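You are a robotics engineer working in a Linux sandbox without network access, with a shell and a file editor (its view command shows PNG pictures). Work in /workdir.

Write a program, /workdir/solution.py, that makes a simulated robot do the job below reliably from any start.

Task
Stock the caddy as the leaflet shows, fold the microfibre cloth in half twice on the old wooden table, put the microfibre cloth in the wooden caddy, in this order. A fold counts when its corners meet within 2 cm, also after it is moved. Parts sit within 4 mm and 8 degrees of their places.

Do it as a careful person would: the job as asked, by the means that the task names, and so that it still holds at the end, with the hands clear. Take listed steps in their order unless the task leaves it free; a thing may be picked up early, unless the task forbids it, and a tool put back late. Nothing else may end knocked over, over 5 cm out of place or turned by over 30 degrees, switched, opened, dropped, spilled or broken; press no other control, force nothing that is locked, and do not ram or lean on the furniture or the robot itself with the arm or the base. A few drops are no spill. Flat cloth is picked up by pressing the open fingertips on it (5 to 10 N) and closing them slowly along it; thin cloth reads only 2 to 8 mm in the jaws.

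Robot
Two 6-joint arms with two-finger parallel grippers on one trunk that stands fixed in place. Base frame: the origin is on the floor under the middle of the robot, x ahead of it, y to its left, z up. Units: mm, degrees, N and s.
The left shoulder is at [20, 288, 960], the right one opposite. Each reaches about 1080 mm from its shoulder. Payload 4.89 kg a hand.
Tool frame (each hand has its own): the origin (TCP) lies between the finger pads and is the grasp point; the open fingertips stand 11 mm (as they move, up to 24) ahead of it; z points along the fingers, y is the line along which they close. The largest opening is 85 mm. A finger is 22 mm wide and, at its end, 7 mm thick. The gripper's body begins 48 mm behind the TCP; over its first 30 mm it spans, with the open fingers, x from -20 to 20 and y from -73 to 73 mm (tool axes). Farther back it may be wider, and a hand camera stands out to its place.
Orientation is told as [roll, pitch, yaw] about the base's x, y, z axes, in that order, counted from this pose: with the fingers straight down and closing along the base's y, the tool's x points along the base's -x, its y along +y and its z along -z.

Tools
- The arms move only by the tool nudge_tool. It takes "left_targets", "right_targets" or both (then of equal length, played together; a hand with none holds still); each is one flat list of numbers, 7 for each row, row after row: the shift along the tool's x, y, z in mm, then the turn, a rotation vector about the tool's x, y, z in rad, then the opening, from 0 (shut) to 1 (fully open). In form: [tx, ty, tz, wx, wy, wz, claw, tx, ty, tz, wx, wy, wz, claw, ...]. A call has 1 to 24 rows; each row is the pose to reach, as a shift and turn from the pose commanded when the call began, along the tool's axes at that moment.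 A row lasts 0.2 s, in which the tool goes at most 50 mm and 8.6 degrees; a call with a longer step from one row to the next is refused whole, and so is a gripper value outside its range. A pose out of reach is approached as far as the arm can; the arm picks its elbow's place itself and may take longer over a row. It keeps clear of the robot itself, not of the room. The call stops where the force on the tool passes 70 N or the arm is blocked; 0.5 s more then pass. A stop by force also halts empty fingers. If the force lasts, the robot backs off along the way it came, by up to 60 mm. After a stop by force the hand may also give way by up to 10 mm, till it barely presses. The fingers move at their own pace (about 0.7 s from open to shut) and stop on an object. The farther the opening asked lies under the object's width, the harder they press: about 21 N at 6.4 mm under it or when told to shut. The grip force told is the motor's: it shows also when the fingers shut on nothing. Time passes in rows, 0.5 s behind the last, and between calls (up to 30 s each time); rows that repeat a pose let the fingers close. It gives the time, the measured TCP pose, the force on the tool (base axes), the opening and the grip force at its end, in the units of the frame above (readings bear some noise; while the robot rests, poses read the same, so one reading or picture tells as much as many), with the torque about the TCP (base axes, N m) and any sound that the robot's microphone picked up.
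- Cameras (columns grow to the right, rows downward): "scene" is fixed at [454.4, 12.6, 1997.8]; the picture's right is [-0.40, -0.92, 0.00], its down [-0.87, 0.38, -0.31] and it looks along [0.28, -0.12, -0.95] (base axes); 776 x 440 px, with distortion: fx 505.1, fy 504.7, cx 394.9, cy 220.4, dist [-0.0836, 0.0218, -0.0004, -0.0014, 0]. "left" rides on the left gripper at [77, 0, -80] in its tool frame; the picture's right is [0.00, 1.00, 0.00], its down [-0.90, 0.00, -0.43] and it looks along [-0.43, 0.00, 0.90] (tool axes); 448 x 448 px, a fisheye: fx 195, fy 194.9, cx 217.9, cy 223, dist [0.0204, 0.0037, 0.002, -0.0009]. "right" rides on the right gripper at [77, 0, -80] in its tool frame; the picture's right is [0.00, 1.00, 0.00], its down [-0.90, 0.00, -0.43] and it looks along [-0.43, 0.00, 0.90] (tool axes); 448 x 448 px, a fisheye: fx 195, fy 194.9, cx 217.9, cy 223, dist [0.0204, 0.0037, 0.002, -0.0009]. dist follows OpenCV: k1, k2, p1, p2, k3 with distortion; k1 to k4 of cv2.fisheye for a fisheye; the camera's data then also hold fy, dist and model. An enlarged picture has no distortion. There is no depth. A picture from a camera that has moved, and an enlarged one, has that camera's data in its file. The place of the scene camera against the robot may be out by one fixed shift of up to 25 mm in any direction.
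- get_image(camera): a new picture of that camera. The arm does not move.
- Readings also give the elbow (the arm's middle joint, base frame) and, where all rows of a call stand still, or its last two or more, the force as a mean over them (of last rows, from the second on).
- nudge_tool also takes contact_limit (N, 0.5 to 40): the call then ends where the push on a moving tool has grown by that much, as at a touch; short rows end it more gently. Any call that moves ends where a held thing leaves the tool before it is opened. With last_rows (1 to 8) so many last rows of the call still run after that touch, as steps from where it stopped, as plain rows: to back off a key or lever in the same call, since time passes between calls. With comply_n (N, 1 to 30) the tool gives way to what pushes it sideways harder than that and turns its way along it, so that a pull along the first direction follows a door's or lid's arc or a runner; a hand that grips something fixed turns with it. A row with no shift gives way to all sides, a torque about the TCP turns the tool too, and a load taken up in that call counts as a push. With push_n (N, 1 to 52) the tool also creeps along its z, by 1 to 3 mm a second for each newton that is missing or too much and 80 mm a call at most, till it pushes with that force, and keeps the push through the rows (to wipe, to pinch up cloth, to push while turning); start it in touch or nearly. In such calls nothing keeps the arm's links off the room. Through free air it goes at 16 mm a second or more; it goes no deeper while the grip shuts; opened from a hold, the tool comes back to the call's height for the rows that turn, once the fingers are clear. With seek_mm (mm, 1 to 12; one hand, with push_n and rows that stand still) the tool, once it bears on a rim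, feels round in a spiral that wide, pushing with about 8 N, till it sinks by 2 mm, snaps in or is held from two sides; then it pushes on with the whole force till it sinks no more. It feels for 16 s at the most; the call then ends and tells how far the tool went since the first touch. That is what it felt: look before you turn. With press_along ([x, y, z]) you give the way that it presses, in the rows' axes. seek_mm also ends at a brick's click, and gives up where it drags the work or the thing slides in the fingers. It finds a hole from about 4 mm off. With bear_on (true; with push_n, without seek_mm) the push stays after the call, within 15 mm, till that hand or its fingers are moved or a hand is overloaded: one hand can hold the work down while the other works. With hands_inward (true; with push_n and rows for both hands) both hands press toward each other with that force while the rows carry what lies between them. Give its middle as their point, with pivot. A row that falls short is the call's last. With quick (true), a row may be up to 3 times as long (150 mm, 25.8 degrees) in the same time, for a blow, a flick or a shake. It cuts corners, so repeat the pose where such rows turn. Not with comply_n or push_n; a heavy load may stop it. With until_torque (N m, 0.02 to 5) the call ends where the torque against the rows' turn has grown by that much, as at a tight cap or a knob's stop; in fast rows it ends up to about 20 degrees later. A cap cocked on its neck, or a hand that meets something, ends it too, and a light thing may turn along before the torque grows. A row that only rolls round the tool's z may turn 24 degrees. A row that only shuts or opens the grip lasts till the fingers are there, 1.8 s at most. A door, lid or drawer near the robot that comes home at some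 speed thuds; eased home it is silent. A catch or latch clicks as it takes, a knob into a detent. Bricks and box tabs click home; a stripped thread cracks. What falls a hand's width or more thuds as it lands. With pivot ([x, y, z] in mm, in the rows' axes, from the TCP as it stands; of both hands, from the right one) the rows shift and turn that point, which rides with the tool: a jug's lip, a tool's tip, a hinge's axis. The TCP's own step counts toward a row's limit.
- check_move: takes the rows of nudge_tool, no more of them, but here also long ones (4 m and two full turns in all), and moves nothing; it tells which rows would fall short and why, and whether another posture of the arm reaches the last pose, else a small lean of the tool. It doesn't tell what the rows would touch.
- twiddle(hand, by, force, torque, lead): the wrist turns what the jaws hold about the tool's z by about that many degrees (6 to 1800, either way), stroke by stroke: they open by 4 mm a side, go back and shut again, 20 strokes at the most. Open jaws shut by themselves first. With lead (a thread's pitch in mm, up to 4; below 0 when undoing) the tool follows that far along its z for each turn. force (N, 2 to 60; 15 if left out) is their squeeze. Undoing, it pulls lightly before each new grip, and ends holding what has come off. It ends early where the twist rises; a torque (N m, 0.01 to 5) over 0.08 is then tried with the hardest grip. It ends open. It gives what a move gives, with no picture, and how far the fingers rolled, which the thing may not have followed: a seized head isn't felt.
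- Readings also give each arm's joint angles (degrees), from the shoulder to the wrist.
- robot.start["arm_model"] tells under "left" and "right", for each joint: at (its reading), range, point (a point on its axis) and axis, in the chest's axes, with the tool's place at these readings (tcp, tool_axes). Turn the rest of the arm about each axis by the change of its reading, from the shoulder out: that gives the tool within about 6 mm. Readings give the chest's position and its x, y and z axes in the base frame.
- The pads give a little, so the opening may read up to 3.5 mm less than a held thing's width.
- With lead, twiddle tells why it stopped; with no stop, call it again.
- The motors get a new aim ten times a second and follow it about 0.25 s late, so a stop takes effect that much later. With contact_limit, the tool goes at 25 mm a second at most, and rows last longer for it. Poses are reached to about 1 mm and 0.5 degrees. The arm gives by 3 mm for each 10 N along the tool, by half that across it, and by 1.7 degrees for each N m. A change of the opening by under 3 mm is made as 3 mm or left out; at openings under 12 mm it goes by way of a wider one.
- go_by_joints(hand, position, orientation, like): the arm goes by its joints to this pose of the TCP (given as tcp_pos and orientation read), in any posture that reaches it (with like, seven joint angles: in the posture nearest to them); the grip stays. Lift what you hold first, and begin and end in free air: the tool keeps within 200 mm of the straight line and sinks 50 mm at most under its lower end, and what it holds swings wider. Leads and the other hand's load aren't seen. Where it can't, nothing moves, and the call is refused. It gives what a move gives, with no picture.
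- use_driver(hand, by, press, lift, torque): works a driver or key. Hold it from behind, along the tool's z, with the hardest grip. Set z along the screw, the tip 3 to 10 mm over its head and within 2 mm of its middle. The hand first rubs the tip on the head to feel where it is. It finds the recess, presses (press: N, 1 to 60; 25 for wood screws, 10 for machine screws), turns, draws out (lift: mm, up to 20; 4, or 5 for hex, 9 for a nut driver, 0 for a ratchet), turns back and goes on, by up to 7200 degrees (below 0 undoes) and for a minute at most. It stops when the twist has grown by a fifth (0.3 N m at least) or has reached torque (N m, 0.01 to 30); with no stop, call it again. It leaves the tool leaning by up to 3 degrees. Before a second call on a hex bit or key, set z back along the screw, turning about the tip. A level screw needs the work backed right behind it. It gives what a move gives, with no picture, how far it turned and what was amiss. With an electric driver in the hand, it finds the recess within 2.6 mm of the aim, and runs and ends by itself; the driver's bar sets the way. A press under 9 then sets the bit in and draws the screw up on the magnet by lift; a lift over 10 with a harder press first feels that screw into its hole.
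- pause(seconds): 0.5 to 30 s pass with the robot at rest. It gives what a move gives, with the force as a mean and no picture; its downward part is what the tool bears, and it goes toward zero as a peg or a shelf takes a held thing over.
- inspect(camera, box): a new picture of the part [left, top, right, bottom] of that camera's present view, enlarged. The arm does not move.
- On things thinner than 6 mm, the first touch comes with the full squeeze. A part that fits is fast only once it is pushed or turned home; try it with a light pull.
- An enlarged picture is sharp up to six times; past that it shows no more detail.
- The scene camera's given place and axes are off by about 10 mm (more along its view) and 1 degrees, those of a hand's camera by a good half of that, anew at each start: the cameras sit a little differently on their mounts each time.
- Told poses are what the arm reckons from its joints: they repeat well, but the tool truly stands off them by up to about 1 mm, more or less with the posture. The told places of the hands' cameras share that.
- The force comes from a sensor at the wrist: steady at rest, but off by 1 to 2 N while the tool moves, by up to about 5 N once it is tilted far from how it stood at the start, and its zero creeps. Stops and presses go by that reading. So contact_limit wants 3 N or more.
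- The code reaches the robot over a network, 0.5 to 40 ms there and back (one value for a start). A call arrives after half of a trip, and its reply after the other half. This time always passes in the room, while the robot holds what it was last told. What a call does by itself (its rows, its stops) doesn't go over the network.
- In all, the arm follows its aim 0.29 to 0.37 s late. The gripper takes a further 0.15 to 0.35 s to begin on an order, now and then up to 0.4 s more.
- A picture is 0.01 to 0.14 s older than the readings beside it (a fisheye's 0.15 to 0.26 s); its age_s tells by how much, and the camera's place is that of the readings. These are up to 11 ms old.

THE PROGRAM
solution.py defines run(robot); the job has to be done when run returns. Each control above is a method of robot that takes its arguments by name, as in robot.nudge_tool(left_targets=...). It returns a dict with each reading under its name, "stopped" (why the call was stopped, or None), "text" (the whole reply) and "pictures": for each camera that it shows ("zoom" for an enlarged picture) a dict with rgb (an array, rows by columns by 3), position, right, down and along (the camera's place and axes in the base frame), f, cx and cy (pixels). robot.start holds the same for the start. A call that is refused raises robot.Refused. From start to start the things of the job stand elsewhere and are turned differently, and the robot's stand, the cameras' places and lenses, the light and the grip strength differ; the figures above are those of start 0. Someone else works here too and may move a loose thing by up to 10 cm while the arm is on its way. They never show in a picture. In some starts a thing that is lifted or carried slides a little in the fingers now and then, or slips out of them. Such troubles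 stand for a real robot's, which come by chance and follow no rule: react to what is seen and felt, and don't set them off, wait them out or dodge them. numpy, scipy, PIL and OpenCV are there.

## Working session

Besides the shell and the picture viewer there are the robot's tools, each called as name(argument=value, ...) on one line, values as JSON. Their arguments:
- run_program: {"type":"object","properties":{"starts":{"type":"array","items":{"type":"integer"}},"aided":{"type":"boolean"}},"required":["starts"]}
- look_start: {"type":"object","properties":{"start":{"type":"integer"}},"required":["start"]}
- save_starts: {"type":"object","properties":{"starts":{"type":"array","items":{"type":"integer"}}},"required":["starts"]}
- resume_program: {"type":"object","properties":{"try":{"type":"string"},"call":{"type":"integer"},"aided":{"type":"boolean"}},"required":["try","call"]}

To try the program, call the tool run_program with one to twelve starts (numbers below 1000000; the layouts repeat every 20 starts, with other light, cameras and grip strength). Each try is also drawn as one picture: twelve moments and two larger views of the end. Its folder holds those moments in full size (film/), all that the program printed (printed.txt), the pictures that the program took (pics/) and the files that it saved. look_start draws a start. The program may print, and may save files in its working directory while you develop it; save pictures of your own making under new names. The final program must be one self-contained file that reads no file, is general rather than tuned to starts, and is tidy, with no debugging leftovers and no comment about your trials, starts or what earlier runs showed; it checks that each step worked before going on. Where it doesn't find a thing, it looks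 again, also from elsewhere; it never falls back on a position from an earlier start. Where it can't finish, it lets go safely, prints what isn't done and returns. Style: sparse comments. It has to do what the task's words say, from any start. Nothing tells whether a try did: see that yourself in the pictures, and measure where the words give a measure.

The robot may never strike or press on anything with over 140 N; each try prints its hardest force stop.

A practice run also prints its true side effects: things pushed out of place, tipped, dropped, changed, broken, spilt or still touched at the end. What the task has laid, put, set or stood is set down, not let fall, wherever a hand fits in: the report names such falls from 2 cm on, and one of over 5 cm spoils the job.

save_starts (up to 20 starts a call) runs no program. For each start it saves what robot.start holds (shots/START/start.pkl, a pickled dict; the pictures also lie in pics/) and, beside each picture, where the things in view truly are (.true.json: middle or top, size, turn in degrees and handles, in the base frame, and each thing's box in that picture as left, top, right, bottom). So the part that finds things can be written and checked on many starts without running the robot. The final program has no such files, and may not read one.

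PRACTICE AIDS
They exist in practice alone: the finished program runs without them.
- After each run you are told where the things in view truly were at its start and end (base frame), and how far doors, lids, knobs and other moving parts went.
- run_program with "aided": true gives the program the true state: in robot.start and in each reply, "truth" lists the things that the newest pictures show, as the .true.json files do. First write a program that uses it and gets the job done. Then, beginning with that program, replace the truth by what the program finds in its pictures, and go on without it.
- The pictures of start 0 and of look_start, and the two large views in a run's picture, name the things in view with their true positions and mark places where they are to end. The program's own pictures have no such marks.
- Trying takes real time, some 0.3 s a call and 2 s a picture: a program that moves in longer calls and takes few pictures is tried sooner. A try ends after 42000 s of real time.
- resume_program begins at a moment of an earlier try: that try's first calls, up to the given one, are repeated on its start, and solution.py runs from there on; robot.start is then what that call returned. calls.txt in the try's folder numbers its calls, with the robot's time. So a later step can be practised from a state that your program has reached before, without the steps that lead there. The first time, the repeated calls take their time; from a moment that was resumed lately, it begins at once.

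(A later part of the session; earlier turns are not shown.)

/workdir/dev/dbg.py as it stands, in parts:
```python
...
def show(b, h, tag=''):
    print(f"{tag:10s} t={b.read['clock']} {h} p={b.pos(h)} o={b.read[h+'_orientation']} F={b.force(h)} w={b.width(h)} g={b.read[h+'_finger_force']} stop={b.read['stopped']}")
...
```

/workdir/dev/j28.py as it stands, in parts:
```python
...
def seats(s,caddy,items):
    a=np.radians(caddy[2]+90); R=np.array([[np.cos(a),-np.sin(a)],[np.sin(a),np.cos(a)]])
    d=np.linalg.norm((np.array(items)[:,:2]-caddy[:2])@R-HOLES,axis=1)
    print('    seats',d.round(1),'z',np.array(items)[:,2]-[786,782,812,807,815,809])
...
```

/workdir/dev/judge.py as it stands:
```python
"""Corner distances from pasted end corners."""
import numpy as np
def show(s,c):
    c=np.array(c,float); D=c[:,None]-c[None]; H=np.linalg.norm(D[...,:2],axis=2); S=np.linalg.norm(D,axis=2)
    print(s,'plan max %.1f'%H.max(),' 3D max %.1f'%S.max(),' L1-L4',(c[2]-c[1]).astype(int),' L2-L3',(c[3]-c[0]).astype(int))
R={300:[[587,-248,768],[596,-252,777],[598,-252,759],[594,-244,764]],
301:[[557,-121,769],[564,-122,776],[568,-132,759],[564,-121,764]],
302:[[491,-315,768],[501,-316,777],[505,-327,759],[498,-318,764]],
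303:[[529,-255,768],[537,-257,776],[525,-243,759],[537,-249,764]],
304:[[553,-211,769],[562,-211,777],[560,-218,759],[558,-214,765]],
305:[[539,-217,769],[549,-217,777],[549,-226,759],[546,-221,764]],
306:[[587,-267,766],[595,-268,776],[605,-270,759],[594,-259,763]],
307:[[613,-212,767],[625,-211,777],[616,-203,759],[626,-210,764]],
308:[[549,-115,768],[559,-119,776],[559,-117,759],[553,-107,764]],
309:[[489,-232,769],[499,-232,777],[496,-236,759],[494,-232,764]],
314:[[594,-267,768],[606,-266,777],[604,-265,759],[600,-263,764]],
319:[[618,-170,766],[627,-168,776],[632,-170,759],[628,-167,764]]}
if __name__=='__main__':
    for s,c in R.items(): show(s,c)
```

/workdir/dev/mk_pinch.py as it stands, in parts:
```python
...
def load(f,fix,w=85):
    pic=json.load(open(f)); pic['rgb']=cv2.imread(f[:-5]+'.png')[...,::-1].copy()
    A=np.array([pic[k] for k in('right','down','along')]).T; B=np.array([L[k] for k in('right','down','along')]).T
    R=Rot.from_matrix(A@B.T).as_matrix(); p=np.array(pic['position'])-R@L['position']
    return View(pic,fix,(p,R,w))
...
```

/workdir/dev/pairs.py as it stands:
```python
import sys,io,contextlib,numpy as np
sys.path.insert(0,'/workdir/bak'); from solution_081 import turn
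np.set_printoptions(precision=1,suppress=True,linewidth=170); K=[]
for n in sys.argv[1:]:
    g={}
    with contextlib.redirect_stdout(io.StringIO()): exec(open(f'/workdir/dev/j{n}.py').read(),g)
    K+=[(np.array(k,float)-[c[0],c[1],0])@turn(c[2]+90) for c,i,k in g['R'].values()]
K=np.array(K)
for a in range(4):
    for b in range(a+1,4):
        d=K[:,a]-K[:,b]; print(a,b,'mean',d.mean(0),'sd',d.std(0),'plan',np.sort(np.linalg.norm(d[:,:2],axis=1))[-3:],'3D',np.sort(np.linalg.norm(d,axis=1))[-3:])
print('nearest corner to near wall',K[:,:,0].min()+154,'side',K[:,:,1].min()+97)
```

```bash
cd /workdir && cat > dev/j85.py <<'E'
import numpy as np
exec(open('/workdir/dev/j28.py').read().split("\nR={")[0])
R={772:([648,-145,-90],[[769,-203,786],[770,-88,782],[725,-145,812],[716,-221,807],[785,-145,815],[717,-70,809]],[[507,-212,768],[517,-213,777],[520,-216,759],[512,-208,763]]),
773:([654,-130,-90],[[774,-186,786],[775,-70,782],[731,-129,812],[723,-205,807],[791,-128,815],[723,-53,809]],[[517,-203,769],[531,-202,777],[524,-202,759],[523,-200,764]]),
774:([731,-183,-88],[[855,-235,786],[851,-120,782],[807,-180,812],[804,-256,807],[869,-175,815],[798,-104,809]],[[590,-257,768],[601,-256,777],[602,-259,759],[594,-252,763]]),
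775:([641,-94,-90],[[761,-151,786],[763,-35,782],[717,-94,812],[711,-170,807],[779,-93,815],[710,-18,809]],[[504,-167,769],[515,-170,777],[510,-165,759],[508,-164,764]]),
776:([661,-150,-94],[[777,-215,786],[787,-100,782],[737,-156,812],[725,-231,807],[798,-158,815],[735,-78,809]],[[519,-209,768],[529,-212,777],[529,-210,759],[525,-206,764]]),
777:([696,-102,-90],[[816,-159,786],[818,-44,782],[772,-103,812],[764,-178,807],[833,-102,815],[765,-26,809]],[[556,-173,768],[566,-176,777],[568,-177,759],[560,-169,763]]),
778:([766,-142,-88],[[888,-196,786],[886,-81,782],[842,-139,812],[838,-216,807],[903,-136,815],[832,-64,809]],[[629,-221,767],[641,-219,777],[641,-217,759],[639,-223,764]]),
781:([698,-45,-90],[[818,-102,786],[820,13,782],[773,-44,812],[767,-121,807],[836,-45,815],[768,31,809]],[[558,-119,769],[570,-118,777],[565,-118,759],[563,-118,764]]),
784:([690,-135,-87],[[814,-187,786],[810,-71,782],[767,-131,812],[764,-208,807],[827,-127,815],[755,-56,809]],[[561,-216,768],[571,-217,777],[573,-219,759],[566,-214,763]]),
786:([722,-184,-87],[[845,-236,786],[842,-121,782],[798,-180,812],[795,-257,807],[859,-177,815],[787,-105,809]],[[588,-265,769],[598,-263,777],[598,-264,759],[594,-263,764]]),
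799:([762,-96,-91],[[881,-156,786],[886,-41,782],[839,-99,812],[829,-174,807],[899,-99,815],[833,-22,809]],[[618,-165,768],[630,-163,777],[630,-167,759],[624,-166,764]]),
802:([631,-246,-91],[[749,-306,786],[754,-191,782],[707,-248,812],[698,-324,807],[768,-248,815],[701,-172,809]],[[491,-313,767],[504,-313,777],[506,-308,759],[501,-310,764]])}
for s,(c,i,k) in R.items(): show(s,k); seats(s,np.array(c,float),i)
E
python dev/j85.py | cut -c1-60 | paste - -; python dev/pairs.py 85; cmp solution.py bak/solution_085.py; grep -n "open(\|note(\|print(\|#\|truth\|pickle" solution.py | cut -c1-150
```

```text
772 plan max 13.6  3D max 18.5  L1-L4 [  3  -3 -18]  L2-L3 [	    seats [1.  1.  1.  1.  1.4 1. ] z [0 0 0 0 0 0]
773 plan max 14.0  3D max 19.3  L1-L4 [ -7   0 -18]  L2-L3 [	    seats [2.  2.2 1.4 1.  1.4 1. ] z [0 0 0 0 0 0]
774 plan max 12.2  3D max 18.3  L1-L4 [  1  -3 -18]  L2-L3 [	    seats [2.7 0.8 0.4 1.5 2.2 0.9] z [0 0 0 0 0 0]
775 plan max 11.4  3D max 19.3  L1-L4 [ -5   5 -18]  L2-L3 [	    seats [1. 1. 0. 1. 0. 0.] z [0 0 0 0 0 0]
776 plan max 10.4  3D max 18.1  L1-L4 [  0   2 -18]  L2-L3 [	    seats [1.3 0.7 0.7 0.6 1.  1. ] z [0 0 0 0 0 0]
777 plan max 12.6  3D max 18.1  L1-L4 [  2  -1 -18]  L2-L3 [	    seats [1.  0.  1.  1.  1.4 0. ] z [0 0 0 0 0 0]
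778 plan max 12.6  3D max 18.1  L1-L4 [  0   2 -18]  L2-L3 [	    seats [0.2 1.2 0.4 0.6 0.9 0.5] z [0 0 0 0 0 0]
781 plan max 12.0  3D max 18.7  L1-L4 [ -5   0 -18]  L2-L3 [	    seats [1.  0.  1.4 0.  1.  1. ] z [0 0 0 0 0 0]
784 plan max 12.4  3D max 18.2  L1-L4 [  2  -2 -18]  L2-L3 [	    seats [1.2 1.2 1.1 1.3 0.8 0.5] z [0 0 0 0 0 0]
786 plan max 10.2  3D max 18.0  L1-L4 [  0  -1 -18]  L2-L3 [	    seats [0.4 1.8 0.1 0.7 1.4 0.5] z [0 0 0 0 0 0]
799 plan max 12.2  3D max 18.4  L1-L4 [  0  -4 -18]  L2-L3 [	    seats [0.1 1.3 2.  1.  1.9 1. ] z [0 0 0 0 0 0]
802 plan max 15.8  3D max 18.8  L1-L4 [  2   5 -18]  L2-L3 [	    seats [1.  0.9 0.7 1.  1.2 0.8] z [0 0 0 0 0 0]
0 1 mean [-11.3   0.2  -8.8] sd [1.3 1.8 0.7] plan [12.2 13.  14. ] 3D [15.7 16.2 16.4]
0 2 mean [-10.7   0.2   9.2] sd [2.6 2.9 0.7] plan [12.6 13.6 15.8] 3D [15.5 16.3 17.7]
0 3 mean [-5.9 -2.2  4.5] sd [1.9 2.  0.8] plan [ 6.7 10.2 10.4] 3D [ 8.4 10.6 10.9]
1 2 mean [ 0.6  0.  18. ] sd [3.1 2.9 0. ] plan [5.4 7.  7.1] 3D [18.8 19.3 19.3]
1 3 mean [ 5.4 -2.4 13.3] sd [1.7 3.4 0.5] plan [8.2 9.2 9.2] 3D [15.9 16.2 16.8]
2 3 mean [ 4.7 -2.5 -4.7] sd [2.5 4.1 0.5] plan [10.6 11.3 11.3] 3D [11.4 12.  12. ]
nearest corner to near wall 10.503330634322424 side 19.23842596104022
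24:# In the leaflet's order. hole: x, y, radius in the caddy's frame (x toward the holes).
25:# parts: stacked cylinders (from, to, radius, colour). hold: height and width where it is gripped.
43:# Hue rises from the first figure to the second and falls from the third to the fourth; then saturation's rise.
1437:# Where each hand pinches, from the middle of the ridge that the two raise, and its turn.
1441:# The cloth as it lies flat, folded once and folded twice, and how it is pinched then.
1447:# Degrees that each hand rolls for a millimetre of skew between the hanging layers.
1585:        # A fingertip that bears on the table can stall the jaws.
1703:            print(f'Stopped at {name}: {error}. Not done:', ', '.join(name for name, _ in steps[i:]))
1708:    print('Done: the caddy is stocked, and the cloth lies in it, folded twice.')
```

View /workdir/runs/085_start802/film.png

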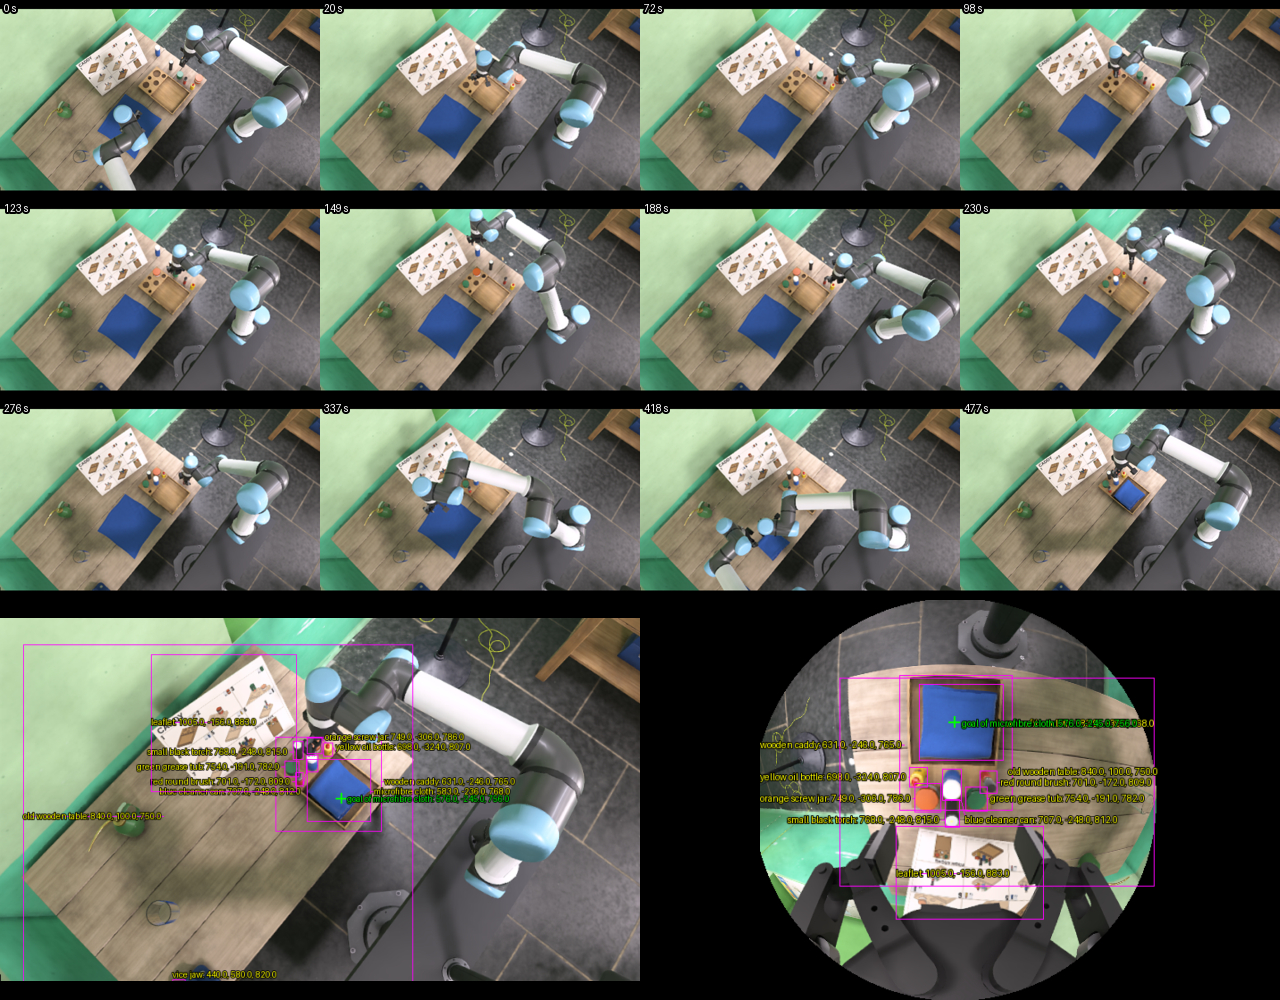

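run_program(starts=[1800,2803,3805,4807,5808,6809,7810,8811,9818,10812,11801,12814])

```text
start 1800: the program ran to its end; ended at 485 s after 213 calls; force stops 0; side effects: none; picture: runs/086_start1800/film.png
truly, at the start (base frame, mm): wooden caddy middle [730.0, -178.0, 765.0], turned -90.0 degrees; orange screw jar middle [574.0, -337.0, 780.0], turned 13.0 degrees; green grease tub middle [591.0, -418.0, 776.0], turned -176.0 degrees; blue cleaner can middle [662.0, -322.0, 806.0], turned -71.0 degrees; yellow oil bottle middle [955.0, -360.0, 801.0], turned -166.0 degrees; small black torch middle [817.0, -436.0, 809.0], turned 41.0 degrees; red round brush middle [727.0, -393.0, 803.0], turned -77.0 degrees; microfibre cloth middle [700.0, 125.0, 753.0], its own corners [[553.0, 310.0, 754.0], [519.0, -11.0, 753.0], [839.0, -53.0, 754.0], [874.0, 269.0, 753.0]], 100% lying open; old wooden table top [890.0, 150.0, 750.0], turned -90.0 degrees; wooden caddy top [676.0, -178.0, 756.0], turned -90.0 degrees
truly, at the end (base frame, mm): wooden caddy middle [730.0, -178.0, 765.0], turned -90.0 degrees; orange screw jar middle [850.0, -236.0, 786.0], turned 13.0 degrees; green grease tub middle [852.0, -121.0, 782.0], turned -177.0 degrees; blue cleaner can middle [806.0, -178.0, 812.0], turned -86.0 degrees; yellow oil bottle middle [798.0, -254.0, 807.0], turned -173.0 degrees; small black torch middle [869.0, -179.0, 815.0], turned 41.0 degrees; red round brush middle [800.0, -103.0, 809.0], turned -151.0 degrees; microfibre cloth middle [679.0, -174.0, 768.0], its own corners [[592.0, -251.0, 768.0], [603.0, -252.0, 777.0], [604.0, -253.0, 759.0], [598.0, -248.0, 763.0]], 27% lying open; old wooden table top [890.0, 150.0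, 750.0], turned -90.0 degrees; wooden caddy top [676.0, -178.0, 756.0], turned -90.0 degrees; vice jaw middle [490.0, 630.0, 820.0], slid to 0.0 (shut 0.0, open 80.0); vice screw bar middle [415.0, 630.0, 796.0], turned to 0.0 degrees (shut 0.0, open 200.0)
truly, parts that move: vice jaw slides from 0 (shut) to 80 (open) mm: 0 at the start, 0 to 0 on the way, 0 at the end; vice screw bar turns from 0 (shut) to 200 (open) degrees: 0 at the start, 0 to 0 on the way, 0 at the end
Done: the caddy is stocked, and the cloth lies in it, folded twice.

start 2803: the program ran to its end; ended at 486 s after 212 calls; force stops 0; side effects: none; picture: runs/086_start2803/film.png
truly, at the start (base frame, mm): wooden caddy middle [668.0, -184.0, 765.0], turned -92.0 degrees; orange screw jar middle [842.0, -378.0, 780.0], turned -126.0 degrees; green grease tub middle [531.0, -407.0, 776.0], turned -71.0 degrees; blue cleaner can middle [654.0, -363.0, 806.0], turned -85.0 degrees; yellow oil bottle middle [725.0, -339.0, 801.0], turned 103.0 degrees; small black torch middle [462.0, -405.0, 809.0], turned -10.0 degrees; red round brush middle [686.0, -415.0, 803.0], turned -128.0 degrees; microfibre cloth middle [697.0, 112.0, 753.0], its own corners [[503.0, 248.0, 754.0], [561.0, -70.0, 753.0], [879.0, -19.0, 754.0], [822.0, 299.0, 753.0]], 100% lying open; old wooden table top [840.0, 150.0, 750.0], turned -90.0 degrees; wooden caddy top [614.0, -182.0, 756.0], turned -92.0 degrees
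truly, at the end (base frame, mm): wooden caddy middle [668.0, -185.0, 765.0], turned -93.0 degrees; orange screw jar middle [786.0, -247.0, 786.0], turned -127.0 degrees; green grease tub middle [793.0, -131.0, 782.0], turned -84.0 degrees; blue cleaner can middle [744.0, -189.0, 812.0], turned -93.0 degrees; yellow oil bottle middle [733.0, -264.0, 807.0], turned 25.0 degrees; small black torch middle [806.0, -191.0, 815.0], turned -15.0 degrees; red round brush middle [741.0, -111.0, 809.0], turned 148.0 degrees; microfibre cloth middle [616.0, -175.0, 768.0], its own corners [[529.0, -250.0, 768.0], [539.0, -251.0, 777.0], [539.0, -255.0, 759.0], [535.0, -250.0, 764.0]], 27% lying open; old wooden table top [840.0, 150.0, 750.0], turned -90.0 degrees; wooden caddy top [614.0, -182.0, 756.0], turned -93.0 degrees; vice jaw middle [440.0, 630.0, 820.0], slid to 0.0 (shut 0.0, open 80.0); leaflet middle [1000.0, -1.0, 883.0], turned -100.0 degrees; tumbler middle [750.0, 500.0, 796.0], turned -90.0 degrees
truly, parts that move: vice jaw slides from 0 (shut) to 80 (open) mm: 0 at the start, 0 to 0 on the way, 0 at the end; vice screw bar turns from 0 (shut) to 200 (open) degrees: 0 at the start, 0 to 0 on the way, 0 at the end
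Done: the caddy is stocked, and the cloth lies in it, folded twice.

start 3805: the program ran to its end; ended at 456 s after 206 calls; force stops 0; side effects: none; picture: runs/086_start3805/film.png
truly, at the start (base frame, mm): wooden caddy middle [678.0, -143.0, 765.0], turned -90.0 degrees; orange screw jar middle [522.0, -328.0, 780.0], turned 2.0 degrees; green grease tub middle [644.0, -310.0, 776.0], turned -93.0 degrees; blue cleaner can middle [912.0, -333.0, 806.0], turned 153.0 degrees; yellow oil bottle middle [834.0, -379.0, 801.0], turned -28.0 degrees; small black torch middle [756.0, -325.0, 809.0], turned -168.0 degrees; red round brush middle [729.0, -375.0, 803.0], turned -81.0 degrees; microfibre cloth middle [680.0, 223.0, 753.0], its own corners [[509.0, 386.0, 754.0], [518.0, 63.0, 753.0], [841.0, 66.0, 754.0], [832.0, 389.0, 753.0]], 100% lying open; old wooden table top [840.0, 200.0, 750.0], turned -90.0 degrees; wooden caddy top [624.0, -143.0, 756.0], turned -90.0 degrees
truly, at the end (base frame, mm): wooden caddy middle [678.0, -143.0, 765.0], turned -90.0 degrees; orange screw jar middle [799.0, -201.0, 786.0], turned 2.0 degrees; green grease tub middle [801.0, -85.0, 782.0], turned -93.0 degrees; blue cleaner can middle [755.0, -142.0, 812.0], turned 145.0 degrees; yellow oil bottle middle [748.0, -218.0, 807.0], turned 3.0 degrees; small black torch middle [816.0, -142.0, 815.0], turned -168.0 degrees; red round brush middle [747.0, -66.0, 809.0], turned -157.0 degrees; microfibre cloth middle [626.0, -137.0, 768.0], its own corners [[541.0, -216.0, 768.0], [553.0, -218.0, 777.0], [551.0, -215.0, 759.0], [547.0, -212.0, 764.0]], 27% lying open; old wooden table top [840.0, 200.0, 750.0], turned -90.0 degrees; wooden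 caddy top [624.0, -143.0, 756.0], turned -90.0 degrees; vice jaw middle [440.0, 680.0, 820.0], slid to 0.0 (shut 0.0, open 80.0); vice screw bar middle [365.0, 680.0, 796.0], turned to 0.0 degrees (shut 0.0, open 200.0); tumbler middle [750.0, 550.0, 796.0], turned -90.0 degrees
truly, parts that move: vice jaw slides from 0 (shut) to 80 (open) mm: 0 at the start, 0 to 0 on the way, 0 at the end; vice screw bar turns from 0 (shut) to 200 (open) degrees: 0 at the start, 0 to 0 on the way, 0 at the end
Done: the caddy is stocked, and the cloth lies in it, folded twice.

start 4807: the program ran to its end; ended at 474 s after 210 calls; force stops 0; side effects: none; picture: runs/086_start4807/film.png
truly, at the start (base frame, mm): wooden caddy middle [748.0, -131.0, 765.0], turned -89.0 degrees; orange screw jar middle [688.0, -296.0, 780.0], turned 10.0 degrees; green grease tub middle [828.0, -351.0, 776.0], turned 2.0 degrees; blue cleaner can middle [762.0, -304.0, 806.0], turned -98.0 degrees; yellow oil bottle middle [910.0, -367.0, 801.0], turned -10.0 degrees; small black torch middle [855.0, -276.0, 809.0], turned -133.0 degrees; red round brush middle [769.0, -367.0, 803.0], turned -93.0 degrees; microfibre cloth middle [753.0, 187.0, 753.0], its own corners [[569.0, 336.0, 754.0], [604.0, 15.0, 753.0], [926.0, 43.0, 754.0], [891.0, 365.0, 753.0]], 100% lying open; old wooden table top [940.0, 200.0, 750.0], turned -90.0 degrees; wooden caddy top [694.0, -132.0, 756.0], turned -89.0 degrees
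truly, at the end (base frame, mm): wooden caddy middle [748.0, -131.0, 765.0], turned -89.0 degrees; orange screw jar middle [869.0, -186.0, 786.0], turned 26.0 degrees; green grease tub middle [869.0, -70.0, 782.0], turned 26.0 degrees; blue cleaner can middle [824.0, -129.0, 812.0], turned -81.0 degrees; yellow oil bottle middle [819.0, -204.0, 807.0], turned -19.0 degrees; small black torch middle [886.0, -126.0, 815.0], turned -117.0 degrees; red round brush middle [815.0, -52.0, 809.0], turned -173.0 degrees; microfibre cloth middle [694.0, -124.0, 768.0], its own corners [[609.0, -201.0, 769.0], [621.0, -204.0, 777.0], [616.0, -203.0, 759.0], [614.0, -199.0, 764.0]], 27% lying open; old wooden table top [940.0, 200.0, 750.0], turned -90.0 degrees; wooden caddy top [694.0, -132.0, 756.0], turned -89.0 degrees; vice jaw middle [540.0, 680.0, 820.0], slid to 0.0 (shut 0.0, open 80.0); vice screw bar middle [465.0, 680.0, 796.0], turned to 0.0 degrees (shut 0.0, open 200.0); leaflet middle [1087.0, -85.0, 883.0], turned -97.0 degrees
truly, parts that move: vice jaw slides from 0 (shut) to 80 (open) mm: 0 at the start, 0 to 0 on the way, 0 at the end; vice screw bar turns from 0 (shut) to 200 (open) degrees: 0 at the start, 0 to 0 on the way, 0 at the end
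Done: the caddy is stocked, and the cloth lies in it, folded twice.

start 5808: the program ran to its end; ended at 463 s after 200 calls; force stops 0; side effects: none; picture: runs/086_start5808/film.png
truly, at the start (base frame, mm): wooden caddy middle [687.0, -43.0, 765.0], turned -90.0 degrees; orange screw jar middle [584.0, -208.0, 780.0], turned 5.0 degrees; green grease tub middle [775.0, -261.0, 776.0], turned -66.0 degrees; blue cleaner can middle [899.0, -132.0, 806.0], turned -12.0 degrees; yellow oil bottle middle [995.0, -226.0, 801.0], turned -85.0 degrees; small black torch middle [900.0, -206.0, 809.0], turned -12.0 degrees; red round brush middle [700.0, -234.0, 803.0], turned -113.0 degrees; microfibre cloth middle [721.0, 296.0, 753.0], its own corners [[572.0, 480.0, 754.0], [540.0, 158.0, 753.0], [860.0, 119.0, 754.0], [893.0, 441.0, 753.0]], 100% lying open; old wooden table top [890.0, 300.0, 750.0], turned -90.0 degrees; wooden caddy top [633.0, -42.0, 756.0], turned -90.0 degrees
truly, at the end (base frame, mm): wooden caddy middle [688.0, -43.0, 765.0], turned -90.0 degrees; orange screw jar middle [807.0, -101.0, 786.0], turned 5.0 degrees; green grease tub middle [811.0, 15.0, 782.0], turned -66.0 degrees; blue cleaner can middle [764.0, -43.0, 812.0], turned -12.0 degrees; yellow oil bottle middle [757.0, -119.0, 807.0], turned -123.0 degrees; small black torch middle [825.0, -43.0, 815.0], turned -12.0 degrees; red round brush middle [757.0, 32.0, 809.0], turned 179.0 degrees; microfibre cloth middle [636.0, -39.0, 768.0], its own corners [[549.0, -116.0, 768.0], [561.0, -115.0, 777.0], [557.0, -113.0, 759.0], [555.0, -118.0, 764.0]], 26% lying open; old wooden table top [890.0, 300.0, 750.0], turned -90.0 degrees; wooden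 caddy top [633.0, -42.0, 756.0], turned -90.0 degrees; vice jaw middle [490.0, 780.0, 820.0], slid to 0.0 (shut 0.0, open 80.0); vice screw bar middle [415.0, 780.0, 796.0], turned to 0.0 degrees (shut 0.0, open 200.0)
truly, parts that move: vice jaw slides from 0 (shut) to 80 (open) mm: 0 at the start, 0 to 0 on the way, 0 at the end; vice screw bar turns from 0 (shut) to 200 (open) degrees: 0 at the start, 0 to 0 on the way, 0 at the end
Done: the caddy is stocked, and the cloth lies in it, folded twice.

start 6809: the program ran to its end; ended at 482 s after 208 calls; force stops 0; side effects: none; picture: runs/086_start6809/film.png
truly, at the start (base frame, mm): wooden caddy middle [632.0, -158.0, 765.0], turned -90.0 degrees; orange screw jar middle [568.0, -312.0, 780.0], turned -98.0 degrees; green grease tub middle [712.0, -386.0, 776.0], turned 70.0 degrees; blue cleaner can middle [868.0, -179.0, 806.0], turned 130.0 degrees; yellow oil bottle middle [847.0, -265.0, 801.0], turned -93.0 degrees; small black torch middle [488.0, -312.0, 809.0], turned 94.0 degrees; red round brush middle [657.0, -316.0, 803.0], turned -118.0 degrees; microfibre cloth middle [659.0, 183.0, 753.0], its own corners [[518.0, 373.0, 754.0], [473.0, 52.0, 753.0], [792.0, 1.0, 754.0], [837.0, 321.0, 753.0]], 100% lying open; old wooden table top [840.0, 200.0, 750.0], turned -90.0 degrees; wooden caddy top [578.0, -157.0, 756.0], turned -90.0 degrees
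truly, at the end (base frame, mm): wooden caddy middle [632.0, -158.0, 765.0], turned -90.0 degrees; orange screw jar middle [752.0, -216.0, 786.0], turned -98.0 degrees; green grease tub middle [755.0, -100.0, 782.0], turned 69.0 degrees; blue cleaner can middle [709.0, -159.0, 812.0], turned 130.0 degrees; yellow oil bottle middle [701.0, -235.0, 807.0], turned -130.0 degrees; small black torch middle [770.0, -158.0, 815.0], turned 94.0 degrees; red round brush middle [701.0, -82.0, 809.0], turned 159.0 degrees; microfibre cloth middle [584.0, -150.0, 768.0], its own corners [[493.0, -227.0, 767.0], [505.0, -226.0, 776.0], [506.0, -221.0, 759.0], [503.0, -223.0, 764.0]], 26% lying open; old wooden table top [840.0, 200.0, 750.0], turned -90.0 degrees; wooden caddy top [578.0, -157.0, 756.0], turned -90.0 degrees; vice jaw middle [440.0, 680.0, 820.0], slid to 0.0 (shut 0.0, open 80.0); vice screw bar middle [365.0, 680.0, 796.0], turned to 0.0 degrees (shut 0.0, open 200.0); tumbler middle [750.0, 550.0, 796.0], turned -90.0 degrees
truly, parts that move: vice jaw slides from 0 (shut) to 80 (open) mm: 0 at the start, 0 to 0 on the way, 0 at the end; vice screw bar turns from 0 (shut) to 200 (open) degrees: 0 at the start, 0 to 0 on the way, 0 at the end
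Done: the caddy is stocked, and the cloth lies in it, folded twice.

start 7810: the program ran to its end; ended at 454 s after 204 calls; force stops 0; side effects: none; picture: runs/086_start7810/film.png
truly, at the start (base frame, mm): wooden caddy middle [647.0, -142.0, 765.0], turned -94.0 degrees; orange screw jar middle [500.0, -357.0, 780.0], turned 4.0 degrees; green grease tub middle [593.0, -309.0, 776.0], turned -87.0 degrees; blue cleaner can middle [942.0, -284.0, 806.0], turned -117.0 degrees; yellow oil bottle middle [750.0, -327.0, 801.0], turned -107.0 degrees; small black torch middle [821.0, -343.0, 809.0], turned 50.0 degrees; red round brush middle [695.0, -335.0, 803.0], turned -109.0 degrees; microfibre cloth middle [701.0, 159.0, 753.0], its own corners [[510.0, 299.0, 754.0], [561.0, -20.0, 753.0], [880.0, 24.0, 754.0], [831.0, 343.0, 753.0]], 100% lying open; old wooden table top [840.0, 200.0, 750.0], turned -90.0 degrees; wooden caddy top [593.0, -138.0, 756.0], turned -94.0 degrees
truly, at the end (base frame, mm): wooden caddy middle [647.0, -142.0, 765.0], turned -94.0 degrees; orange screw jar middle [763.0, -207.0, 786.0], turned 3.0 degrees; green grease tub middle [773.0, -92.0, 782.0], turned -87.0 degrees; blue cleaner can middle [723.0, -147.0, 812.0], turned -118.0 degrees; yellow oil bottle middle [711.0, -222.0, 807.0], turned -77.0 degrees; small black torch middle [784.0, -150.0, 815.0], turned 50.0 degrees; red round brush middle [721.0, -71.0, 809.0], turned 176.0 degrees; microfibre cloth middle [597.0, -131.0, 768.0], its own corners [[512.0, -205.0, 769.0], [519.0, -207.0, 776.0], [515.0, -207.0, 759.0], [507.0, -194.0, 763.0]], 28% lying open; old wooden table top [840.0, 200.0, 750.0], turned -90.0 degrees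; wooden caddy top [593.0, -138.0, 756.0], turned -94.0 degrees; vice jaw middle [440.0, 680.0, 820.0], slid to 0.0 (shut 0.0, open 80.0); vice screw bar middle [365.0, 680.0, 796.0], turned to 0.0 degrees (shut 0.0, open 200.0); tumbler middle [750.0, 550.0, 796.0], turned -90.0 degrees
truly, parts that move: vice jaw slides from 0 (shut) to 80 (open) mm: 0 at the start, 0 to 0 on the way, 0 at the end; vice screw bar turns from 0 (shut) to 200 (open) degrees: 0 at the start, 0 to 0 on the way, 0 at the end
Done: the caddy is stocked, and the cloth lies in it, folded twice.

start 8811: the program ran to its end; ended at 469 s after 210 calls; force stops 0; side effects: none; picture: runs/086_start8811/film.png
truly, at the start (base frame, mm): wooden caddy middle [634.0, -137.0, 765.0], turned -91.0 degrees; orange screw jar middle [497.0, -357.0, 780.0], turned -84.0 degrees; green grease tub middle [939.0, -339.0, 776.0], turned 121.0 degrees; blue cleaner can middle [583.0, -302.0, 806.0], turned 85.0 degrees; yellow oil bottle middle [909.0, -257.0, 801.0], turned 168.0 degrees; small black torch middle [702.0, -299.0, 809.0], turned 6.0 degrees; red round brush middle [758.0, -348.0, 803.0], turned -66.0 degrees; microfibre cloth middle [666.0, 176.0, 753.0], its own corners [[497.0, 342.0, 754.0], [502.0, 18.0, 753.0], [825.0, 17.0, 754.0], [820.0, 340.0, 753.0]], 100% lying open; old wooden table top [840.0, 200.0, 750.0], turned -90.0 degrees; wooden caddy top [580.0, -135.0, 756.0], turned -91.0 degrees
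truly, at the end (base frame, mm): wooden caddy middle [634.0, -137.0, 765.0], turned -91.0 degrees; orange screw jar middle [752.0, -197.0, 786.0], turned -84.0 degrees; green grease tub middle [757.0, -82.0, 782.0], turned 126.0 degrees; blue cleaner can middle [709.0, -139.0, 812.0], turned 86.0 degrees; yellow oil bottle middle [701.0, -215.0, 807.0], turned -139.0 degrees; small black torch middle [772.0, -140.0, 815.0], turned 3.0 degrees; red round brush middle [704.0, -63.0, 809.0], turned -148.0 degrees; microfibre cloth middle [585.0, -131.0, 768.0], its own corners [[500.0, -209.0, 768.0], [510.0, -210.0, 777.0], [511.0, -210.0, 759.0], [506.0, -206.0, 764.0]], 27% lying open; old wooden table top [840.0, 200.0, 750.0], turned -90.0 degrees; wooden caddy top [580.0, -135.0, 756.0], turned -91.0 degrees; vice jaw middle [440.0, 680.0, 820.0], slid to 0.0 (shut 0.0, open 80.0); vice screw bar middle [365.0, 680.0, 796.0], turned to 0.0 degrees (shut 0.0, open 200.0); tumbler middle [750.0, 550.0, 796.0], turned -90.0 degrees
truly, parts that move: vice jaw slides from 0 (shut) to 80 (open) mm: 0 at the start, 0 to 0 on the way, 0 at the end; vice screw bar turns from 0 (shut) to 200 (open) degrees: 0 at the start, 0 to 0 on the way, 0 at the end
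Done: the caddy is stocked, and the cloth lies in it, folded twice.

start 9818: the program ran to its end; ended at 478 s after 214 calls; force stops 0; side effects: none; picture: runs/086_start9818/film.png
truly, at the start (base frame, mm): wooden caddy middle [766.0, -142.0, 765.0], turned -88.0 degrees; orange screw jar middle [538.0, -321.0, 780.0], turned -173.0 degrees; green grease tub middle [761.0, -297.0, 776.0], turned 175.0 degrees; blue cleaner can middle [684.0, -302.0, 806.0], turned -44.0 degrees; yellow oil bottle middle [833.0, -322.0, 801.0], turned 116.0 degrees; small black torch middle [552.0, -220.0, 809.0], turned 62.0 degrees; red round brush middle [649.0, -360.0, 803.0], turned -91.0 degrees; microfibre cloth middle [731.0, 149.0, 753.0], its own corners [[551.0, 303.0, 754.0], [577.0, -19.0, 753.0], [900.0, 0.0, 754.0], [874.0, 323.0, 753.0]], 100% lying open; old wooden table top [890.0, 200.0, 750.0], turned -90.0 degrees; wooden caddy top [711.0, -144.0, 756.0], turned -88.0 degrees
truly, at the end (base frame, mm): wooden caddy middle [766.0, -142.0, 765.0], turned -88.0 degrees; orange screw jar middle [889.0, -196.0, 786.0], turned -172.0 degrees; green grease tub middle [886.0, -80.0, 782.0], turned 123.0 degrees; blue cleaner can middle [842.0, -139.0, 812.0], turned -44.0 degrees; yellow oil bottle middle [837.0, -216.0, 807.0], turned -114.0 degrees; small black torch middle [903.0, -137.0, 815.0], turned 64.0 degrees; red round brush middle [832.0, -64.0, 809.0], turned -159.0 degrees; microfibre cloth middle [713.0, -142.0, 768.0], its own corners [[629.0, -225.0, 766.0], [641.0, -220.0, 776.0], [644.0, -223.0, 759.0], [642.0, -231.0, 764.0]], 27% lying open; old wooden table top [890.0, 200.0, 750.0], turned -90.0 degrees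; wooden caddy top [712.0, -144.0, 756.0], turned -88.0 degrees; vice jaw middle [490.0, 680.0, 820.0], slid to 0.0 (shut 0.0, open 80.0); vice screw bar middle [415.0, 680.0, 796.0], turned to 0.0 degrees (shut 0.0, open 200.0); leaflet middle [1091.0, 32.0, 883.0], turned -97.0 degrees
truly, parts that move: vice jaw slides from 0 (shut) to 80 (open) mm: 0 at the start, 0 to 0 on the way, 0 at the end; vice screw bar turns from 0 (shut) to 200 (open) degrees: 0 at the start, 0 to 0 on the way, 0 at the end
Done: the caddy is stocked, and the cloth lies in it, folded twice.

start 10812: the program ran to its end; ended at 449 s after 203 calls; force stops 0; side effects: none; picture: runs/086_start10812/film.png
truly, at the start (base frame, mm): wooden caddy middle [648.0, -145.0, 765.0], turned -90.0 degrees; orange screw jar middle [537.0, -318.0, 780.0], turned -95.0 degrees; green grease tub middle [591.0, -390.0, 776.0], turned 84.0 degrees; blue cleaner can middle [769.0, -321.0, 806.0], turned -95.0 degrees; yellow oil bottle middle [852.0, -385.0, 801.0], turned 54.0 degrees; small black torch middle [915.0, -261.0, 809.0], turned 33.0 degrees; red round brush middle [648.0, -358.0, 803.0], turned -96.0 degrees; microfibre cloth middle [662.0, 219.0, 753.0], its own corners [[458.0, 340.0, 754.0], [541.0, 27.0, 753.0], [854.0, 102.0, 754.0], [772.0, 415.0, 753.0]], 100% lying open; old wooden table top [840.0, 200.0, 750.0], turned -90.0 degrees; wooden caddy top [593.0, -145.0, 756.0], turned -90.0 degrees
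truly, at the end (base frame, mm): wooden caddy middle [648.0, -146.0, 765.0], turned -90.0 degrees; orange screw jar middle [767.0, -204.0, 786.0], turned -94.0 degrees; green grease tub middle [770.0, -88.0, 782.0], turned 85.0 degrees; blue cleaner can middle [724.0, -147.0, 812.0], turned -101.0 degrees; yellow oil bottle middle [718.0, -222.0, 807.0], turned 94.0 degrees; small black torch middle [786.0, -145.0, 815.0], turned 25.0 degrees; red round brush middle [717.0, -71.0, 809.0], turned -164.0 degrees; microfibre cloth middle [593.0, -143.0, 768.0], its own corners [[509.0, -223.0, 768.0], [521.0, -220.0, 777.0], [521.0, -223.0, 759.0], [518.0, -228.0, 764.0]], 27% lying open; old wooden table top [840.0, 200.0, 750.0], turned -90.0 degrees; wooden caddy top [594.0, -146.0, 756.0], turned -90.0 degrees; vice jaw middle [440.0, 680.0, 820.0], slid to 0.0 (shut 0.0, open 80.0); vice screw bar middle [365.0, 680.0, 796.0], turned to 0.0 degrees (shut 0.0, open 200.0); leaflet middle [995.0, 37.0, 883.0], turned -85.0 degrees; tumbler middle [750.0, 550.0, 796.0], turned -90.0 degrees
truly, parts that move: vice jaw slides from 0 (shut) to 80 (open) mm: 0 at the start, 0 to 0 on the way, 0 at the end; vice screw bar turns from 0 (shut) to 200 (open) degrees: 0 at the start, 0 to 0 on the way, 0 at the end
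Done: the caddy is stocked, and the cloth lies in it, folded twice.

start 11801: the program ran to its end; ended at 458 s after 201 calls; force stops 0; side effects: none; picture: runs/086_start11801/film.png
truly, at the start (base frame, mm): wooden caddy middle [698.0, -45.0, 765.0], turned -90.0 degrees; orange screw jar middle [534.0, -260.0, 780.0], turned -48.0 degrees; green grease tub middle [734.0, -195.0, 776.0], turned 138.0 degrees; blue cleaner can middle [920.0, -193.0, 806.0], turned 117.0 degrees; yellow oil bottle middle [842.0, -247.0, 801.0], turned -49.0 degrees; small black torch middle [916.0, -115.0, 809.0], turned 91.0 degrees; red round brush middle [605.0, -225.0, 803.0], turned -70.0 degrees; microfibre cloth middle [760.0, 253.0, 753.0], its own corners [[575.0, 400.0, 754.0], [613.0, 79.0, 753.0], [934.0, 111.0, 754.0], [896.0, 432.0, 753.0]], 100% lying open; old wooden table top [890.0, 300.0, 750.0], turned -90.0 degrees; wooden caddy top [643.0, -45.0, 756.0], turned -90.0 degrees
truly, at the end (base frame, mm): wooden caddy middle [698.0, -45.0, 765.0], turned -90.0 degrees; orange screw jar middle [818.0, -102.0, 786.0], turned -48.0 degrees; green grease tub middle [819.0, 13.0, 782.0], turned 138.0 degrees; blue cleaner can middle [774.0, -46.0, 812.0], turned 132.0 degrees; yellow oil bottle middle [766.0, -121.0, 807.0], turned -86.0 degrees; small black torch middle [836.0, -45.0, 815.0], turned 83.0 degrees; red round brush middle [767.0, 31.0, 809.0], turned -146.0 degrees; microfibre cloth middle [645.0, -38.0, 768.0], its own corners [[560.0, -115.0, 769.0], [571.0, -117.0, 777.0], [567.0, -117.0, 759.0], [564.0, -113.0, 764.0]], 26% lying open; old wooden table top [890.0, 300.0, 750.0], turned -90.0 degrees; wooden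 caddy top [643.0, -45.0, 756.0], turned -90.0 degrees; vice jaw middle [490.0, 780.0, 820.0], slid to 0.0 (shut 0.0, open 80.0); vice screw bar middle [415.0, 780.0, 796.0], turned to 0.0 degrees (shut 0.0, open 200.0)
truly, parts that move: vice jaw slides from 0 (shut) to 80 (open) mm: 0 at the start, 0 to 0 on the way, 0 at the end; vice screw bar turns from 0 (shut) to 200 (open) degrees: 0 at the start, 0 to 0 on the way, 0 at the end
Done: the caddy is stocked, and the cloth lies in it, folded twice.

start 12814: the program ran to its end; ended at 469 s after 201 calls; force stops 0; side effects: none; picture: runs/086_start12814/film.png
truly, at the start (base frame, mm): wooden caddy middle [731.0, -183.0, 765.0], turned -88.0 degrees; orange screw jar middle [677.0, -357.0, 780.0], turned 96.0 degrees; green grease tub middle [588.0, -339.0, 776.0], turned -100.0 degrees; blue cleaner can middle [584.0, -440.0, 806.0], turned -61.0 degrees; yellow oil bottle middle [835.0, -401.0, 801.0], turned -178.0 degrees; small black torch middle [1026.0, -310.0, 809.0], turned 103.0 degrees; red round brush middle [744.0, -370.0, 803.0], turned -79.0 degrees; microfibre cloth middle [796.0, 116.0, 753.0], its own corners [[600.0, 249.0, 754.0], [663.0, -68.0, 753.0], [981.0, -12.0, 754.0], [918.0, 305.0, 753.0]], 100% lying open; old wooden table top [940.0, 150.0, 750.0], turned -90.0 degrees; wooden caddy top [677.0, -185.0, 756.0], turned -88.0 degrees
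truly, at the end (base frame, mm): wooden caddy middle [731.0, -183.0, 765.0], turned -88.0 degrees; orange screw jar middle [854.0, -236.0, 786.0], turned 96.0 degrees; green grease tub middle [851.0, -121.0, 782.0], turned -100.0 degrees; blue cleaner can middle [807.0, -179.0, 812.0], turned -61.0 degrees; yellow oil bottle middle [803.0, -256.0, 807.0], turned 174.0 degrees; small black torch middle [868.0, -177.0, 815.0], turned 104.0 degrees; red round brush middle [797.0, -104.0, 809.0], turned -146.0 degrees; microfibre cloth middle [675.0, -183.0, 768.0], its own corners [[591.0, -267.0, 767.0], [603.0, -264.0, 777.0], [603.0, -262.0, 759.0], [600.0, -265.0, 764.0]], 27% lying open; old wooden table top [940.0, 150.0, 750.0], turned -90.0 degrees; wooden caddy top [677.0, -185.0, 756.0], turned -88.0 degrees; vice jaw middle [540.0, 630.0, 820.0], slid to 0.0 (shut 0.0, open 80.0); vice screw bar middle [465.0, 630.0, 796.0], turned to 0.0 degrees (shut 0.0, open 200.0)
truly, parts that move: vice jaw slides from 0 (shut) to 80 (open) mm: 0 at the start, 0 to 0 on the way, 0 at the end; vice screw bar turns from 0 (shut) to 200 (open) degrees: 0 at the start, 0 to 0 on the way, 0 at the end
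Done: the caddy is stocked, and the cloth lies in it, folded twice.
```

```bash
cd /workdir && cat > dev/seq.py <<'E'
import sys,glob,json
for d in sorted(glob.glob(f'/workdir/runs/{sys.argv[1]}_start*')):
    s=''
    for f in sorted(glob.glob(d+'/pics/*.json'))[9:]:
        z=json.load(open(f))['position'][2]
        s+='z' if 'zoom' in f else ' H' if z>1100 else 'l' if z<960 else 'm'
    print(d.split('start')[1],s)
E
python dev/seq.py 085
```

```text
772 mlzlzlzmlzlzlzlzmmzmzmzmmzlzlzmlzmzmzmmzlzlzlzmm H Hl Hlz Hlmmll H
773 mlzlzlzlzmlzlzlzlzmmzmzmzmmzlzlzmmzmzmzmmzlzlzlzmm Hl Hlz Hlmmll H
774 mlzlzlzmlzlzlzlzmmzmzmzmmzlzlzllzlzlzmmzlzlzlzmm Hl Hlz Hlmmll H
775 mlzlzlzmlzlzlzlzmmzmzmzmmzlzlzmmzmzmzmmzlzlzlzlzmm Hl Hlz Hlmmll H
776 mlzlzlzlzmlzlzlzmmzmzmzmmzlzlzmmzmzmzmmzlzlzlzmm Hl Hlz Hlmmll H
777 mlzlzlzlzmlzlzlzlzllzlzlzmmzlzlzmmzmzmzmmzlzlzlzmm Hl Hlz Hlmmll H
778 mlzlzlzlzlzmlzlzlzlzmmzmzmzmmzlzlzmlzmzlzmzmzmmzlzlzlzmm Hl Hlz Hlmmll H
781 mlzlzlzlzmlzlzlzmlzlzlzmmzlzlzmlzmzmzmmzlzlzlzmm Hl Hlz Hlmmll H
784 mlzlzlzlzlzmlzlzlzlzllzlzlzmmzlzlzmmzmzmzmmzlzlzlzlzmm Hl Hlz Hlmmll H
786 mlzlzlzmlzlzlzlzmmzlzmzmzmmzlzlzmmzmzmzmmzlzlzlzmm Hl Hlz Hlmmll H
799 mlzlzlzmlzlzlzlzmmzmzmzmmzlzlzmmzmzmzmmzlzlzlzmm H H Hl Hlz Hlmmll H
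802 mlzlzlzmlzlzlzlzmmzmzmzmmzlzlzlzmmzmzmzmzmmzlzlzlzmm Hl Hlz Hlmmll H
```

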